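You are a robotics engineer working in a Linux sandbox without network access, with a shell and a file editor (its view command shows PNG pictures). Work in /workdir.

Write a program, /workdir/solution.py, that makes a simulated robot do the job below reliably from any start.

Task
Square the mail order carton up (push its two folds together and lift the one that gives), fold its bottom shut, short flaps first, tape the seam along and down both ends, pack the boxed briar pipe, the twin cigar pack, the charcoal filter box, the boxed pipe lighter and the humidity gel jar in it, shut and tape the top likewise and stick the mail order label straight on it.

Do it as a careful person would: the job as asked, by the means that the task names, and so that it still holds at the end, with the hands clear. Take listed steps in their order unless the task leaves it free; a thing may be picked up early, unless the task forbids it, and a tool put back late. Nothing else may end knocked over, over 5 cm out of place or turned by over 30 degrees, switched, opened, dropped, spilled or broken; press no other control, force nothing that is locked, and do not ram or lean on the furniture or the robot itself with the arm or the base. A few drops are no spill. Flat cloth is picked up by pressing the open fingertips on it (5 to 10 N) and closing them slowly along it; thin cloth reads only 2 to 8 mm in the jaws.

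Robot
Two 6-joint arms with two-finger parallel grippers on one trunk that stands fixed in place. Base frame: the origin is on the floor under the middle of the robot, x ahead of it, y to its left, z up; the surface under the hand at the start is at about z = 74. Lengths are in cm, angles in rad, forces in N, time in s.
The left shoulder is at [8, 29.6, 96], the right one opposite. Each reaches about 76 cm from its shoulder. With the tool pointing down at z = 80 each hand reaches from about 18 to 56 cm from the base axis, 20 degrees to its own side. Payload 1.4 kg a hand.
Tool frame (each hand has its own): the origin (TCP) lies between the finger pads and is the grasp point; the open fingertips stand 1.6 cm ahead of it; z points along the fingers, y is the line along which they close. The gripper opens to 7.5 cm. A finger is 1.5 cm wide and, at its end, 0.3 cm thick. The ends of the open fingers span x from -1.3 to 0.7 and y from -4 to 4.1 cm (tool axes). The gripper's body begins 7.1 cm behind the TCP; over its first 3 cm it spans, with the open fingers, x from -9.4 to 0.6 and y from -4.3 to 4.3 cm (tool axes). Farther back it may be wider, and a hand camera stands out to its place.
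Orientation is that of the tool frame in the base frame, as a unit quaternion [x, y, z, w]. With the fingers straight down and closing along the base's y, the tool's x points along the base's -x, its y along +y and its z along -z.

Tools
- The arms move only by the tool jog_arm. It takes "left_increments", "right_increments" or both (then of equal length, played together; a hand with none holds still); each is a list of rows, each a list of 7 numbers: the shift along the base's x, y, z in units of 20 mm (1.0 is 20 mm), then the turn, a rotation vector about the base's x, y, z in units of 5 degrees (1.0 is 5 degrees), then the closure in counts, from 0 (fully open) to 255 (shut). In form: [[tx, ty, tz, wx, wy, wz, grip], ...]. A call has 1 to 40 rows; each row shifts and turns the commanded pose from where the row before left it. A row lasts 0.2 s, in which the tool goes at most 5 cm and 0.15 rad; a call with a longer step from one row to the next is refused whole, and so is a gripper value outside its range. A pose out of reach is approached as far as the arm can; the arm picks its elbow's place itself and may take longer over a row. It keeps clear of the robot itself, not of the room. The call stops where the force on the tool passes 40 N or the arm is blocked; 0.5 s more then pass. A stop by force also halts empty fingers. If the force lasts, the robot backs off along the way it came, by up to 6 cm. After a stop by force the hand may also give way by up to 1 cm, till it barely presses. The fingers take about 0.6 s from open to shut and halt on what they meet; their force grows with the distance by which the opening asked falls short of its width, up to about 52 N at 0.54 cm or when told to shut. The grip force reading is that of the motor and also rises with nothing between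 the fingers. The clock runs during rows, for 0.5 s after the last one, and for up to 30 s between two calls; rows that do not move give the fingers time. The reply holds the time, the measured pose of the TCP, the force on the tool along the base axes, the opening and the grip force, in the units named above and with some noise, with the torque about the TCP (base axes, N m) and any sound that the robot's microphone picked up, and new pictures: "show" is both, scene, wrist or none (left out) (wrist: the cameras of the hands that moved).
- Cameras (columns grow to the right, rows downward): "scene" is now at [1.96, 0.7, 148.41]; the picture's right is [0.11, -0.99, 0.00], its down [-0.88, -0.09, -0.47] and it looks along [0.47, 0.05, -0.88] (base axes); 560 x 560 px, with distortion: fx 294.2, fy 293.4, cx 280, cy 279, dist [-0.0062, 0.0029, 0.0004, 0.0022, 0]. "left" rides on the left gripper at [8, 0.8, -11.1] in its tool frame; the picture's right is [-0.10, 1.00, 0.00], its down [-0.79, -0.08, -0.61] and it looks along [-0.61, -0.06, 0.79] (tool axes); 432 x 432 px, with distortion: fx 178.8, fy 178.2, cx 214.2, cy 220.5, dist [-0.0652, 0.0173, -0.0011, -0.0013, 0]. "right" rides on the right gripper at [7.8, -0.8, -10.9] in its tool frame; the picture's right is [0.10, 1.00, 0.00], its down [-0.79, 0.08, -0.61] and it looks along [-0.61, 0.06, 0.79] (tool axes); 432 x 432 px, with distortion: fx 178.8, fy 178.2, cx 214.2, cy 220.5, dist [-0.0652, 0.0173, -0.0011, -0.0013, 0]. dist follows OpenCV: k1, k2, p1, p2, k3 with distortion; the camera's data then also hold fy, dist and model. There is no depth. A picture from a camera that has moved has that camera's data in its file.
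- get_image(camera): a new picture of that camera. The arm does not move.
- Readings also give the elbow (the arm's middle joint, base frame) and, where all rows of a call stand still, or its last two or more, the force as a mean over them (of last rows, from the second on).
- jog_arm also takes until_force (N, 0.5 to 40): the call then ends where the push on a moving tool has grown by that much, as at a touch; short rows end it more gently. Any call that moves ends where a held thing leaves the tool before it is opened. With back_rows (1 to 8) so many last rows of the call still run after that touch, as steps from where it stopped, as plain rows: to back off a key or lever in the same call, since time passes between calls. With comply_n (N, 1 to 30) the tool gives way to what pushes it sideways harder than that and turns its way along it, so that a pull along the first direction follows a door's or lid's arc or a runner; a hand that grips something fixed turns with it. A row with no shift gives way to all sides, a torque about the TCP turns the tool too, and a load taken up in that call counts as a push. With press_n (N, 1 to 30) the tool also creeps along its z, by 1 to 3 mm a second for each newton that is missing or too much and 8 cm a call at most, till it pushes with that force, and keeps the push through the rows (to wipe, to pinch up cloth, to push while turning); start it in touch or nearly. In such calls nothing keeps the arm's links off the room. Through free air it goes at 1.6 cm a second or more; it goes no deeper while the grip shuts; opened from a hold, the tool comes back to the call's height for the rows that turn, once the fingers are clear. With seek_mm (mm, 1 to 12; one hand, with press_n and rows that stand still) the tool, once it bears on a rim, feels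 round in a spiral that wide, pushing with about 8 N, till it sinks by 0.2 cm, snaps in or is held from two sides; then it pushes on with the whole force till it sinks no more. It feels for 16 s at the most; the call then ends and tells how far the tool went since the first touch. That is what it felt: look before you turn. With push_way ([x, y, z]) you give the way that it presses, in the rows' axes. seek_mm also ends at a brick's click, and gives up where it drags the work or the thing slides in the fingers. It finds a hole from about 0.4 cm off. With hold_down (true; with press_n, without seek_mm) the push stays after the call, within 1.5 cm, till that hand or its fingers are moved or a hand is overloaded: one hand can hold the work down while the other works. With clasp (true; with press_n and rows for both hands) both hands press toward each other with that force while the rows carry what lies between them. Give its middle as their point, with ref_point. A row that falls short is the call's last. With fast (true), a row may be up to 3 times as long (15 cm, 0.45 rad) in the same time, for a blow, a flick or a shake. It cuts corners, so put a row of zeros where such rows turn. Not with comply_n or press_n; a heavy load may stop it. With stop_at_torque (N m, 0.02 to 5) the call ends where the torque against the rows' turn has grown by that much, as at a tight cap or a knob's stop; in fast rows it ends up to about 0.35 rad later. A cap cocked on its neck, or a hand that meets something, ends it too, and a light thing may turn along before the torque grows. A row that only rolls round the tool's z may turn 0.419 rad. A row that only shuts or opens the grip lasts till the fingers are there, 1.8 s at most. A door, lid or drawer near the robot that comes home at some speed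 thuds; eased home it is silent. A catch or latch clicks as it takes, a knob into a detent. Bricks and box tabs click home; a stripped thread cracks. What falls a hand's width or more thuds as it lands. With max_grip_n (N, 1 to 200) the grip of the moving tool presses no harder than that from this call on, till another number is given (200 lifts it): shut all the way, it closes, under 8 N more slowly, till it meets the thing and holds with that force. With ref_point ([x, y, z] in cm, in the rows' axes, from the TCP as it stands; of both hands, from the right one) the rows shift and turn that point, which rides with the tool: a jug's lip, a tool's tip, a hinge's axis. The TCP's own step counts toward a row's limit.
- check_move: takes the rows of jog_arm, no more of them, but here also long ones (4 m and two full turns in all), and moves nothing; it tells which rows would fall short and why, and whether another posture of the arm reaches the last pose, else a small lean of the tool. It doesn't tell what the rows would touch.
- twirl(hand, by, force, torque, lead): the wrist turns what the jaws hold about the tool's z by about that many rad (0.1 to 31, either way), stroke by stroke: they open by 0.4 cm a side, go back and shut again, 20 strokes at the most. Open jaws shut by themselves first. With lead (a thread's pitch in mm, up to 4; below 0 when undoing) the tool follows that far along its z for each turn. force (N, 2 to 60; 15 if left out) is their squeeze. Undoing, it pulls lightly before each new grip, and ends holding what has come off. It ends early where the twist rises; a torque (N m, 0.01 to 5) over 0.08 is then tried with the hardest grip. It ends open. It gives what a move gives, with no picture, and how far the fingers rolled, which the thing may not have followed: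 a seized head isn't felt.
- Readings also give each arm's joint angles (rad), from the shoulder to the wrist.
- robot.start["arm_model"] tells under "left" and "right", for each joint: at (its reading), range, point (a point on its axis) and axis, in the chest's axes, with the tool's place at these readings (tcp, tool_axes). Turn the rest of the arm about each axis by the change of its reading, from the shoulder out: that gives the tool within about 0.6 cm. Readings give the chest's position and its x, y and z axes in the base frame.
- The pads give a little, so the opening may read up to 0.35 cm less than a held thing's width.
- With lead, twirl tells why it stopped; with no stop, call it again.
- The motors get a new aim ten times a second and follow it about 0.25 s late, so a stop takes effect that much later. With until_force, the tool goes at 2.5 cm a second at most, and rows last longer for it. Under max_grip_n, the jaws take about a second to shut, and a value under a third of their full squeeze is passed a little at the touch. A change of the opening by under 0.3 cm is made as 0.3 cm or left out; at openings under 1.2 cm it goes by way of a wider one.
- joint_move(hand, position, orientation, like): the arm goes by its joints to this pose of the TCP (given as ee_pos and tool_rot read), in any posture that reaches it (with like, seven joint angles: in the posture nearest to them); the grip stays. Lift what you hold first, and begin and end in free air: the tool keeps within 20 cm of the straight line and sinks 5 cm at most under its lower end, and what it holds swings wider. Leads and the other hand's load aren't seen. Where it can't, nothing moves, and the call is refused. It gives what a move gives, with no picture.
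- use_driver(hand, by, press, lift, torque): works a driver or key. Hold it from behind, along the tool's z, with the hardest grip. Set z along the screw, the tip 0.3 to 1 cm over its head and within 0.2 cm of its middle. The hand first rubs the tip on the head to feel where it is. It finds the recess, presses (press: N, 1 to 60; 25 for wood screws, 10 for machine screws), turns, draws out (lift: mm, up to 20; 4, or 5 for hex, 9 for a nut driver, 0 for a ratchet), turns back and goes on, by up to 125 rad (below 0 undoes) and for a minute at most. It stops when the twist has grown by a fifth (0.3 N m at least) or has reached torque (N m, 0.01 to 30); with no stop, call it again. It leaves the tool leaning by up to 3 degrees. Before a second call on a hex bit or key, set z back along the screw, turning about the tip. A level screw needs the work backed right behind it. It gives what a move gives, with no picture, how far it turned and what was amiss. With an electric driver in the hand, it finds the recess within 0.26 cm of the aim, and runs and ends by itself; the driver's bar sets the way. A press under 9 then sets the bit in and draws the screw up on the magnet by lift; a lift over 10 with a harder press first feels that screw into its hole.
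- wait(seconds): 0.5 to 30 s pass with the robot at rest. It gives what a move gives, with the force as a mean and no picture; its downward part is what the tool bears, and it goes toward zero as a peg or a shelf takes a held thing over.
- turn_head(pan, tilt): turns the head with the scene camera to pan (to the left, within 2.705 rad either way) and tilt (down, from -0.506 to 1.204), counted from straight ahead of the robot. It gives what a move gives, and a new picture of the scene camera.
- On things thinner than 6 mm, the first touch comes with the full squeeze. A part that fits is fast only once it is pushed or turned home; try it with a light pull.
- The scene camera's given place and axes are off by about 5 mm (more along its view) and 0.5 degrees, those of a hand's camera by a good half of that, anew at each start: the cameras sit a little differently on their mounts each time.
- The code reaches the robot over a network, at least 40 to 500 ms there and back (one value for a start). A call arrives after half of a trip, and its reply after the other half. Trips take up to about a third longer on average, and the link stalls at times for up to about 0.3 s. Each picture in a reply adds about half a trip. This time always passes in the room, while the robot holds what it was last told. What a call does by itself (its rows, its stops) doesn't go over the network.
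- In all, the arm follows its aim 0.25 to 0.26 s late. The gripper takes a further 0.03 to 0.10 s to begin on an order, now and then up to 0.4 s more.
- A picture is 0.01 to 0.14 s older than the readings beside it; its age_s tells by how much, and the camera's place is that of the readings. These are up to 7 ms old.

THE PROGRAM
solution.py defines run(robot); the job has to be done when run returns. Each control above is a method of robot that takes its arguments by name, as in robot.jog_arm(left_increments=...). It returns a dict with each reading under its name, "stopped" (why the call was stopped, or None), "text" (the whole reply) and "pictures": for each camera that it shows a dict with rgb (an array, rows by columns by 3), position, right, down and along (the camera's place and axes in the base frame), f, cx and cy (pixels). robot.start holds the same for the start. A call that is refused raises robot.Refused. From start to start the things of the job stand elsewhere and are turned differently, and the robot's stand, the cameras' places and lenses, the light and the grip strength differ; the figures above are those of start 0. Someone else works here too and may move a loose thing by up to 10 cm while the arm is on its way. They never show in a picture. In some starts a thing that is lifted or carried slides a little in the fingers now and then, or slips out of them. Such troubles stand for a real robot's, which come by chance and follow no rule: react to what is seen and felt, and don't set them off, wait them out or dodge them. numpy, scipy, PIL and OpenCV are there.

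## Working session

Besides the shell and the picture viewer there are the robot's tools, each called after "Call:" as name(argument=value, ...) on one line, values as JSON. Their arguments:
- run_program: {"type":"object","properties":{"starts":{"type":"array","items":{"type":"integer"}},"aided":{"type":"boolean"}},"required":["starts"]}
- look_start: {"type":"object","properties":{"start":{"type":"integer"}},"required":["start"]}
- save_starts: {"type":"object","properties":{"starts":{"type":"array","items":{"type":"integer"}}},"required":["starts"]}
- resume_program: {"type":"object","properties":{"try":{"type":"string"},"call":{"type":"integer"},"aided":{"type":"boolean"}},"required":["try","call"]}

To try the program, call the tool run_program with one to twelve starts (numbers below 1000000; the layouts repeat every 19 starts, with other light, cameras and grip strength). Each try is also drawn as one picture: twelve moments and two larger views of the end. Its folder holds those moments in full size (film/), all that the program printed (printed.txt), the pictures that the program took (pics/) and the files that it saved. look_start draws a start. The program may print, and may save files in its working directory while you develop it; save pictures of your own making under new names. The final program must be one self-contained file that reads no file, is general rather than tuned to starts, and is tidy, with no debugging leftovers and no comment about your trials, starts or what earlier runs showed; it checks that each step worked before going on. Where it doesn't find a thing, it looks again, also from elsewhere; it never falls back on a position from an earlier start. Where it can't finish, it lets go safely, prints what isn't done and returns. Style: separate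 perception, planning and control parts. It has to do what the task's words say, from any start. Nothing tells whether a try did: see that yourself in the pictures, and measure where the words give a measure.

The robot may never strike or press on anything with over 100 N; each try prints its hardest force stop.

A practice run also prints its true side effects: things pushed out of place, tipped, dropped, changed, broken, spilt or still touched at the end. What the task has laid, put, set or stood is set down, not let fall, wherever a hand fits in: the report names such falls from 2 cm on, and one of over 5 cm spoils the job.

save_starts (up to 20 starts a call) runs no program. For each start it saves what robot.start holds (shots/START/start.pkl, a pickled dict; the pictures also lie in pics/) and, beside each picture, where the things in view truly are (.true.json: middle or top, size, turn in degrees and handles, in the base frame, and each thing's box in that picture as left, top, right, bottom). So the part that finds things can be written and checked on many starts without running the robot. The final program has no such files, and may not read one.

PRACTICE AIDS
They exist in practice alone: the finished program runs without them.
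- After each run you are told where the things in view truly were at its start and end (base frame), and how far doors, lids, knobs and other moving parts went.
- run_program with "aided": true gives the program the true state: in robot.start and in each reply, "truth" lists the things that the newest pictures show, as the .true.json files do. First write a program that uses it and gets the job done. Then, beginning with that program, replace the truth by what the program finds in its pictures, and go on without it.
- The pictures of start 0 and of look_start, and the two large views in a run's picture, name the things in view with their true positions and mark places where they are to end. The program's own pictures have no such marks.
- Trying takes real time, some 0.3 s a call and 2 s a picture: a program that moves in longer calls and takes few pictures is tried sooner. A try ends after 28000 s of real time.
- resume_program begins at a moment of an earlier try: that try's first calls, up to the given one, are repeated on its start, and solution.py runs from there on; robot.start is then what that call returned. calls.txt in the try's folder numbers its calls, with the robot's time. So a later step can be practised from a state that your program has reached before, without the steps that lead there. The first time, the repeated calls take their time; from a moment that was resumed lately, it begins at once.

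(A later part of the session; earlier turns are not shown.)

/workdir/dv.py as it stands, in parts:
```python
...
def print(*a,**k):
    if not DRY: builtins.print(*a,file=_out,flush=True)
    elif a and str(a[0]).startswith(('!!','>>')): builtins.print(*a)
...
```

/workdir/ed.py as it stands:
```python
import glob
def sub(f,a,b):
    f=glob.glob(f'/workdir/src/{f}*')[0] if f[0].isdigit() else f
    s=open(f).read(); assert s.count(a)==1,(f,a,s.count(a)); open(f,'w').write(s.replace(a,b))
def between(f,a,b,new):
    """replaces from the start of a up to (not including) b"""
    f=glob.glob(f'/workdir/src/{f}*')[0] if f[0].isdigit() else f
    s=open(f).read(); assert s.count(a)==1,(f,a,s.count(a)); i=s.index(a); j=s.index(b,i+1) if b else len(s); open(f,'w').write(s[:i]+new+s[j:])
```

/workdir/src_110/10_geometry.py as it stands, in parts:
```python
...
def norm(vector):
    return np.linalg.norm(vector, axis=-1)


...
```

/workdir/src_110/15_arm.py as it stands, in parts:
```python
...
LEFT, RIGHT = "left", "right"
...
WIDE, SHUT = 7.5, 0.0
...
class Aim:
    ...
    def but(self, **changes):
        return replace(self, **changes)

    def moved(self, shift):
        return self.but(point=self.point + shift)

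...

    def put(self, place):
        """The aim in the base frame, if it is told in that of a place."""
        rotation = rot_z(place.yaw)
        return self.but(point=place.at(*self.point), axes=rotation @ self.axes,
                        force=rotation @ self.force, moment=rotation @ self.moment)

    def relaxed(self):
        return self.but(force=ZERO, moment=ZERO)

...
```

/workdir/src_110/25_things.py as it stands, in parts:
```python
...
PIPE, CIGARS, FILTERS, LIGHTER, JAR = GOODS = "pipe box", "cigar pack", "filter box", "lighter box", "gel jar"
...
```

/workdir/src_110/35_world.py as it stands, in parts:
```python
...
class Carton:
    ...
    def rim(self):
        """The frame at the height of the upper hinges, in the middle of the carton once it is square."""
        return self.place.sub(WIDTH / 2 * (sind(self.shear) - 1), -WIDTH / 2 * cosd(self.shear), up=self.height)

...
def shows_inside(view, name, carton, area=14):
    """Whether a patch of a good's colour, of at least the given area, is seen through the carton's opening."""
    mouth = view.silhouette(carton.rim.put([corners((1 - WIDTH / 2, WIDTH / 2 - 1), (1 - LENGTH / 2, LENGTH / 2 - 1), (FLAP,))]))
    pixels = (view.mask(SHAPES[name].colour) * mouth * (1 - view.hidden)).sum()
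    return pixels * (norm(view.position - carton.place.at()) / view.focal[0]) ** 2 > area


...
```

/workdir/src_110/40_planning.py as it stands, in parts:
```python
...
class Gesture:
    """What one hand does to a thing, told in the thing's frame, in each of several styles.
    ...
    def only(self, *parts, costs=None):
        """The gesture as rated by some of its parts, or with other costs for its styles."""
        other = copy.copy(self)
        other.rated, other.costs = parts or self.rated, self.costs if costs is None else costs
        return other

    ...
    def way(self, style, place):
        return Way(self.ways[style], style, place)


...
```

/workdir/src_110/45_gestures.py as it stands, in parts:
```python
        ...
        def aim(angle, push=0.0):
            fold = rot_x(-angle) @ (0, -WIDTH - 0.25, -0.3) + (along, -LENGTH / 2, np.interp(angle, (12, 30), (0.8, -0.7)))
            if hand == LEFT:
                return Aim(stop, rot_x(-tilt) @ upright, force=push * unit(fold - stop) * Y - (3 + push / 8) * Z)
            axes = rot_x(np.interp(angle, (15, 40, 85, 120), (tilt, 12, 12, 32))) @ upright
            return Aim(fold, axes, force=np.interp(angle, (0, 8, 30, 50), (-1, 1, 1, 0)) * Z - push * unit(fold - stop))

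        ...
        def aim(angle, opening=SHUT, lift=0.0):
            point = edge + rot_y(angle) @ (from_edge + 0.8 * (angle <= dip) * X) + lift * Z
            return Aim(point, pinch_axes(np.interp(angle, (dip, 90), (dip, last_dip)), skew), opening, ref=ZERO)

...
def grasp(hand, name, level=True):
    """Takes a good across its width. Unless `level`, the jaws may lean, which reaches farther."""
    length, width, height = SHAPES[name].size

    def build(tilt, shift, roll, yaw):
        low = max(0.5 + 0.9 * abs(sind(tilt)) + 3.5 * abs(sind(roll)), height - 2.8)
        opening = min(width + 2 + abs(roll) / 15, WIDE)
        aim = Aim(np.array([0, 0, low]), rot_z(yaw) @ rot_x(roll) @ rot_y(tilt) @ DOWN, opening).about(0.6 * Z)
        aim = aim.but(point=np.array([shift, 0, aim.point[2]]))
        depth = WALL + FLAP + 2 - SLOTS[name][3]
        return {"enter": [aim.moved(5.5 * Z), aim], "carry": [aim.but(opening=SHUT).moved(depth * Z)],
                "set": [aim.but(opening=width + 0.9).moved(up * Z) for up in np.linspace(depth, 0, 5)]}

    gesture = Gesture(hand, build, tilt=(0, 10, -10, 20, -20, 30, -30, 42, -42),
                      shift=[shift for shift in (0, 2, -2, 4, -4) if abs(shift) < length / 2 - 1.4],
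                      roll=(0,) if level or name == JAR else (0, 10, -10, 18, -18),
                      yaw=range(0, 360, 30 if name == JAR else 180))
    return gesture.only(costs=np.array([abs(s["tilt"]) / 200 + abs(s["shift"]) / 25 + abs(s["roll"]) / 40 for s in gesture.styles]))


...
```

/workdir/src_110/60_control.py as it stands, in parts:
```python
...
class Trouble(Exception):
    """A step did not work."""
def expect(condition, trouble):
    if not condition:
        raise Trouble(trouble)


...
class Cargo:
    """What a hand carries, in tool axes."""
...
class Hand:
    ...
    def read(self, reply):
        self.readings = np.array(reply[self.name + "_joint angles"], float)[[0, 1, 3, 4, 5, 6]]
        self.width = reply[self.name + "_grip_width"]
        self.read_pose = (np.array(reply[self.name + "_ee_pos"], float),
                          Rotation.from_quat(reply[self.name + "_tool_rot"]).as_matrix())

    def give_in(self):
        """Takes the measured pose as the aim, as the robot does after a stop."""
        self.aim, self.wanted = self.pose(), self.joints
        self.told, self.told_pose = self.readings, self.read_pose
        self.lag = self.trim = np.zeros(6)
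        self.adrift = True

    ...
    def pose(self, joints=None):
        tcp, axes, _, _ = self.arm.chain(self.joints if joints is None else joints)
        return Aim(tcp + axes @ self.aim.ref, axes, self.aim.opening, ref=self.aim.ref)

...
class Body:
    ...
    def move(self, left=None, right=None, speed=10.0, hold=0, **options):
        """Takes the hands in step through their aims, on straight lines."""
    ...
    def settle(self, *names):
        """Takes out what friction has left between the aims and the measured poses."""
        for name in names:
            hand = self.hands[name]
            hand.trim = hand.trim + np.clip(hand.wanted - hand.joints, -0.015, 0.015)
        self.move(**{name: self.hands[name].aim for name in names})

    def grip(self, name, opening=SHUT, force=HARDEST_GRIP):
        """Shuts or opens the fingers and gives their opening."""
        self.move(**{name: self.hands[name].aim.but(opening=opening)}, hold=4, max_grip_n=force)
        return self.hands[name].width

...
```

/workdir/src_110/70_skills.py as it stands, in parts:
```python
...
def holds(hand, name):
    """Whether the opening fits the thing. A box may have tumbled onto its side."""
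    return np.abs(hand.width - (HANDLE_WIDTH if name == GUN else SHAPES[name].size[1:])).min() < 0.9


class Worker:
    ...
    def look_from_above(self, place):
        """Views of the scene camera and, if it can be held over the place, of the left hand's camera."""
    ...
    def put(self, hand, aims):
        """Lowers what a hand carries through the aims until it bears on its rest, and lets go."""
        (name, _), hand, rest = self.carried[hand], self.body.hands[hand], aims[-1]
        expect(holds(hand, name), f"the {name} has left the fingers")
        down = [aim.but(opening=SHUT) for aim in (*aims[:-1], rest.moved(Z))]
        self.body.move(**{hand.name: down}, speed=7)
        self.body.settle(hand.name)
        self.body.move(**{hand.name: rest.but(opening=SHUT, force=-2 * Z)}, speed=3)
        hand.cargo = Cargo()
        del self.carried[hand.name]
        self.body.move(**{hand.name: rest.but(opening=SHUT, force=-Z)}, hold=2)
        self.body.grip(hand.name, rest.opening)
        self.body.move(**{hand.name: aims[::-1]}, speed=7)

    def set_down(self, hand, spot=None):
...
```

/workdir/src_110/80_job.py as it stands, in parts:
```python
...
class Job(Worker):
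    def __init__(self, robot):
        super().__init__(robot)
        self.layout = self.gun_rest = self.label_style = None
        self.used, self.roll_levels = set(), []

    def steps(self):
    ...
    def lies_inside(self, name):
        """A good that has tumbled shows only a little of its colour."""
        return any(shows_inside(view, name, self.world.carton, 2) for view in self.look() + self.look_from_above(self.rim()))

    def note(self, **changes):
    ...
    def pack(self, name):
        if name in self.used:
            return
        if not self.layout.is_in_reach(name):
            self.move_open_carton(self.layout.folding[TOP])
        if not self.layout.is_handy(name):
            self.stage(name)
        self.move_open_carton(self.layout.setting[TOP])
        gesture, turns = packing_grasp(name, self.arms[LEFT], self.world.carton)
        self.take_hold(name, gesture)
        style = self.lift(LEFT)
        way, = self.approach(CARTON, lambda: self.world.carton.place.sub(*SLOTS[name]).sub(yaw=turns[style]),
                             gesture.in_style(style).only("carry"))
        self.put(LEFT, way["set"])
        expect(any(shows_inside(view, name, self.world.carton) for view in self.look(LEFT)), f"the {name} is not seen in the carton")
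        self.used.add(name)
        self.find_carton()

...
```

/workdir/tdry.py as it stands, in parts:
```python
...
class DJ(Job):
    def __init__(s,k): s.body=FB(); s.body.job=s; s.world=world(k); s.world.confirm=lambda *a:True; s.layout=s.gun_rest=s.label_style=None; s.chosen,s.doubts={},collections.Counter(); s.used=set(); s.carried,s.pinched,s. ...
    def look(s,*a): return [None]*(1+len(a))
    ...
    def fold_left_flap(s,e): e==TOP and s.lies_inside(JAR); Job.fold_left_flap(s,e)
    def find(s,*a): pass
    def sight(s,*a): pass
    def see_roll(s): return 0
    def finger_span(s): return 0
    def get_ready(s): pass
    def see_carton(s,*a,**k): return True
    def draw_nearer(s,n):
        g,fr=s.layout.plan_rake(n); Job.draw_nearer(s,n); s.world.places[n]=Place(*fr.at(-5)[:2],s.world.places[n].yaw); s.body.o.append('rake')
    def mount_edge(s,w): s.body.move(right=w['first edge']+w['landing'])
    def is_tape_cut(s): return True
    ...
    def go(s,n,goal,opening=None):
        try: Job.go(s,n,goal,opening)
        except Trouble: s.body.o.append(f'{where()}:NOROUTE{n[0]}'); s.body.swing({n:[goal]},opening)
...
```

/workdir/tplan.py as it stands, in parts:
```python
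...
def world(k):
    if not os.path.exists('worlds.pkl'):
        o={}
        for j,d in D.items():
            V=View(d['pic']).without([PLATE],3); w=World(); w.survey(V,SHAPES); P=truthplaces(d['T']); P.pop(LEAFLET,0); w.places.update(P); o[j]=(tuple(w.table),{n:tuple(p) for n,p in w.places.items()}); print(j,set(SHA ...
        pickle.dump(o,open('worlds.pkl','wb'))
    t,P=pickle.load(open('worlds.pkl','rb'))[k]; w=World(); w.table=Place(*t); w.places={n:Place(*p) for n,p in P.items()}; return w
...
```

View /workdir/v/a.png

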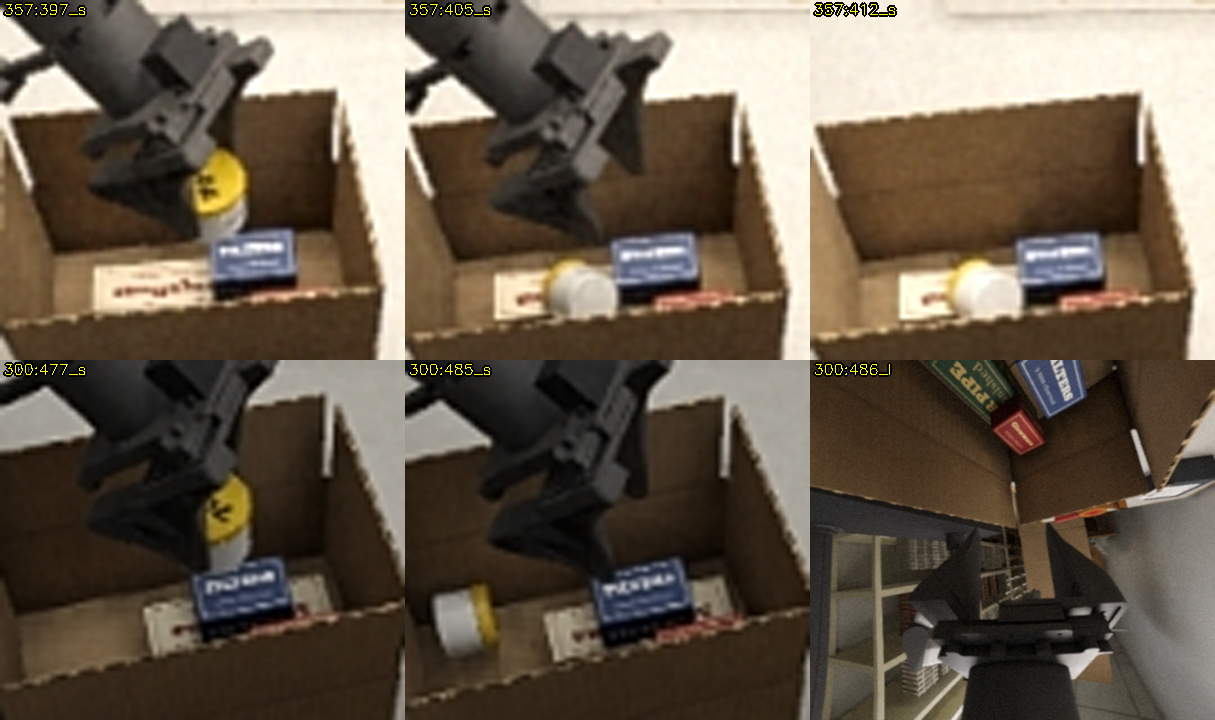

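```bash
cd /workdir && export OMP_NUM_THREADS=1 && cat > e.py <<'EOF'
from ed import *
sub('70','''        """Lowers what a hand carries through the aims until it bears on its rest, and lets go."""
        (name, _), hand, rest = self.carried[hand], self.body.hands[hand], aims[-1]
        expect(holds(hand, name), f"the {name} has left the fingers")
        down = [aim.but(opening=SHUT) for aim in (*aims[:-1], rest.moved(Z))]
        self.body.move(**{hand.name: down}, speed=7)
        self.body.settle(hand.name)
        self.body.move(**{hand.name: rest.but(opening=SHUT, force=-2 * Z)}, speed=3)
        hand.cargo = Cargo()
        del self.carried[hand.name]
        self.body.move(**{hand.name: rest.but(opening=SHUT, force=-Z)}, hold=2)
        self.body.grip(hand.name, rest.opening)
        self.body.move(**{hand.name: aims[::-1]}, speed=7)
''','''        """Lowers what a hand carries through the aims, lets go, and leaves the way it came."""
        (name, _), hand = self.carried[hand], self.body.hands[hand]
        expect(holds(hand, name), f"the {name} has left the fingers")
        self.lower(hand, [aim.but(opening=SHUT) for aim in aims])
        hand.cargo = Cargo()
        del self.carried[hand.name]
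        self.body.move(**{hand.name: hand.aim.but(force=-Z)}, hold=2)
        self.body.grip(hand.name, aims[-1].opening)
        self.body.move(**{hand.name: [hand.aim.relaxed(), *aims[-2::-1]]}, speed=7)

    def lower(self, hand, aims):
        """Goes down until the load bears on its rest. A hand that is stopped well short of it rises again."""
        *way, rest = aims
        try:
            self.body.move(**{hand.name: [*way, rest.moved(Z)]}, speed=7)
            self.body.settle(hand.name)
            self.body.move(**{hand.name: rest.but(force=-2 * Z)}, speed=3)
        except Trouble:
            if norm(hand.pose().point - rest.point) > 3.5:
                self.body.move(**{hand.name: way[0]}, speed=7)
                raise
''')
sub('45','''    return gesture.only(costs=np.array([abs(s["tilt"]) / 200 + abs(s["shift"]) / 25 + abs(s["roll"]) / 40 for s in gesture.styles]))
''','''    return gesture.only(costs=np.array([cost(**style) for style in gesture.styles]))
''')
sub('45','''    gesture = Gesture(hand, build, tilt=(0, 10, -10, 20, -20, 30, -30, 42, -42),
''','''    def cost(tilt, shift, roll, yaw):
        tips_jar = name == JAR and level and abs(tilt) > 30
        return abs(tilt) / 200 + abs(shift) / 25 + abs(roll) / 40 + 1.2 * tips_jar

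    gesture = Gesture(hand, build, tilt=(0, 10, -10, 20, -20, 30, -30, 42, -42),
''')
sub('80','''        self.used, self.roll_levels = set(), []
''','''        self.used, self.lowered, self.roll_levels = set(), set(), []
''')
sub('80','''        """A good that has tumbled shows only a little of its colour."""
        return any(shows_inside(view, name, self.world.carton, 2) for view in self.look() + self.look_from_above(self.rim()))
''','''        """Whether a good that is nowhere on the table was let go in the carton, or shows a little of its colour there."""
        return name in self.lowered or any(shows_inside(view, name, self.world.carton, 2)
                                           for view in self.look() + self.look_from_above(self.rim()))
''')
sub('80','''        self.put(LEFT, way["set"])
''','''        self.put(LEFT, way["set"])
        self.lowered.add(name)
''')
EOF
python3 e.py; sed -n 40,80p tdry.py
```

```text
    def is_tape_cut(s): return True
    def tape(s,end): s.end=end; Job.tape(s,end)
    def hold_shut(s):
        s.note(place=s.world.carton.place.sub(yaw=-2)); p=Job.hold_shut(s); s.note(place=s.layout.taping[s.end]); return p
    def shift(s,n,g,p): s.body.o.append(n[0]+g.hand[0].upper()); Job.shift(s,n,g,p)
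    def choose(s,g,p,t=CARTON):
        c=s.rate(g,p,t)
        if c.min()>LIM: s.body.o.append(f'{where()}{g.hand[0]}={c.min():.1f}')
        return c.argmin()
    def go(s,n,goal,opening=None):
        try: Job.go(s,n,goal,opening)
        except Trouble: s.body.o.append(f'{where()}:NOROUTE{n[0]}'); s.body.swing({n:[goal]},opening)
LIM=float(sys.argv[2]) if len(sys.argv)>2 else 1.2
def one(k):
    j=DJ(k); t=time.time()
    quick=len(sys.argv)>3
    for i,F in enumerate(j.steps().values()):
        if os.environ.get('PACK') and i>10: break
        if quick and i==1: j.lay_out(); [j.world.places.pop(n) for n in GOODS]
        elif not(quick and 6<=i<=10): [f() for f in F]
    print(k,f'{time.time()-t:.0f}s',*('(%.0f,%.0f,%.0f)'%tuple(p) for L in[j.layout] for p in(L.opening,L.setting[BOTTOM],L.folding[BOTTOM],L.taping[BOTTOM],L.lying,L.setting[TOP],L.folding[TOP],L.taping[TOP])),' '.join(j.body.o),flush=True)
if __name__=='__main__':
    with Pool(2) as P: P.map(one,eval(sys.argv[1]),1)
```

```bash
cd /workdir && export OMP_NUM_THREADS=1 && sed -i 's/s.used=set();/s.used=set(); s.lowered=set();/' tdry.py && python3 - <<'EOF'
s=open('/workdir/tdry.py').read()
if 'def put(' not in s:
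    s=s.replace("    def find(s,*a): pass\n","""    def find(s,*a): pass
    def put(s,h,aims):
        n,w=s.carried[h]
        if len(aims)==5: s.body.o.append(f"{n[0]}:{grasp(LEFT,n).styles[w.style]['tilt']}")
        if len(aims)==5 and n==CIGARS:
            def stop(*a): del s.body.settle; s.body.hands[h].give_in(); s.body.hands[h].adrift=False; raise Trouble('blocked')
            s.body.settle=stop
        Job.put(s,h,aims)
""")
    open('/workdir/tdry.py','w').write(s)
EOF
time (PACK=1 timeout 400 python3 tdry.py '[15,10,2,14]' 1.0 2>&1 | cut -c1-260)
```

```text
15 50s (46,-6,0) (42,-8,2) (42,-20,0) (48,-12,55) (50,-10,10) (44,-2,8) (44,-20,5) (50,-8,61) fL cL lL pL tR p:-42 pack407l=1.1 c:-42 f:-42 l:-42 gL g:-20
10 50s (46,6,-10) (42,-10,2) (42,-20,0) (48,-12,55) (50,-10,10) (46,4,2) (44,-20,5) (48,-10,58) fL gL cL lR lL pR pL cL tR pL p:-30 pack407l=2.0 c:-30 f:-42 l:-42 g:-20
14 43s (48,4,-5) (40,-10,2) (40,-20,0) (46,-10,58) (50,-2,30) (40,2,-2) (42,-14,10) (48,-8,61) lL fL tR p:-42 pack407l=1.2 c:-30 f:-30 l:-42 g:-10
2 60s (46,8,-10) (42,-6,5) (44,-12,5) (50,-10,52) (50,-8,10) (42,10,8) (46,-14,10) (50,-10,61) gL cL fL pL tR hold_shut300l=1.6 p:-20 pack407l=1.2 c:-30 f:-20 l:-42 g:10
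real	1m50.928s
user	3m14.673s
sys	0m3.901s
```

```bash
cd /workdir && cat src/*.py > solution.py && cp solution.py solution_111.py && rm -rf src_111 && cp -r src src_111 && python3 -c "import solution; print('ok')" && awk 'length>140{print FILENAME": "FNR": "length}' src/*.py
```

```text
ok
```

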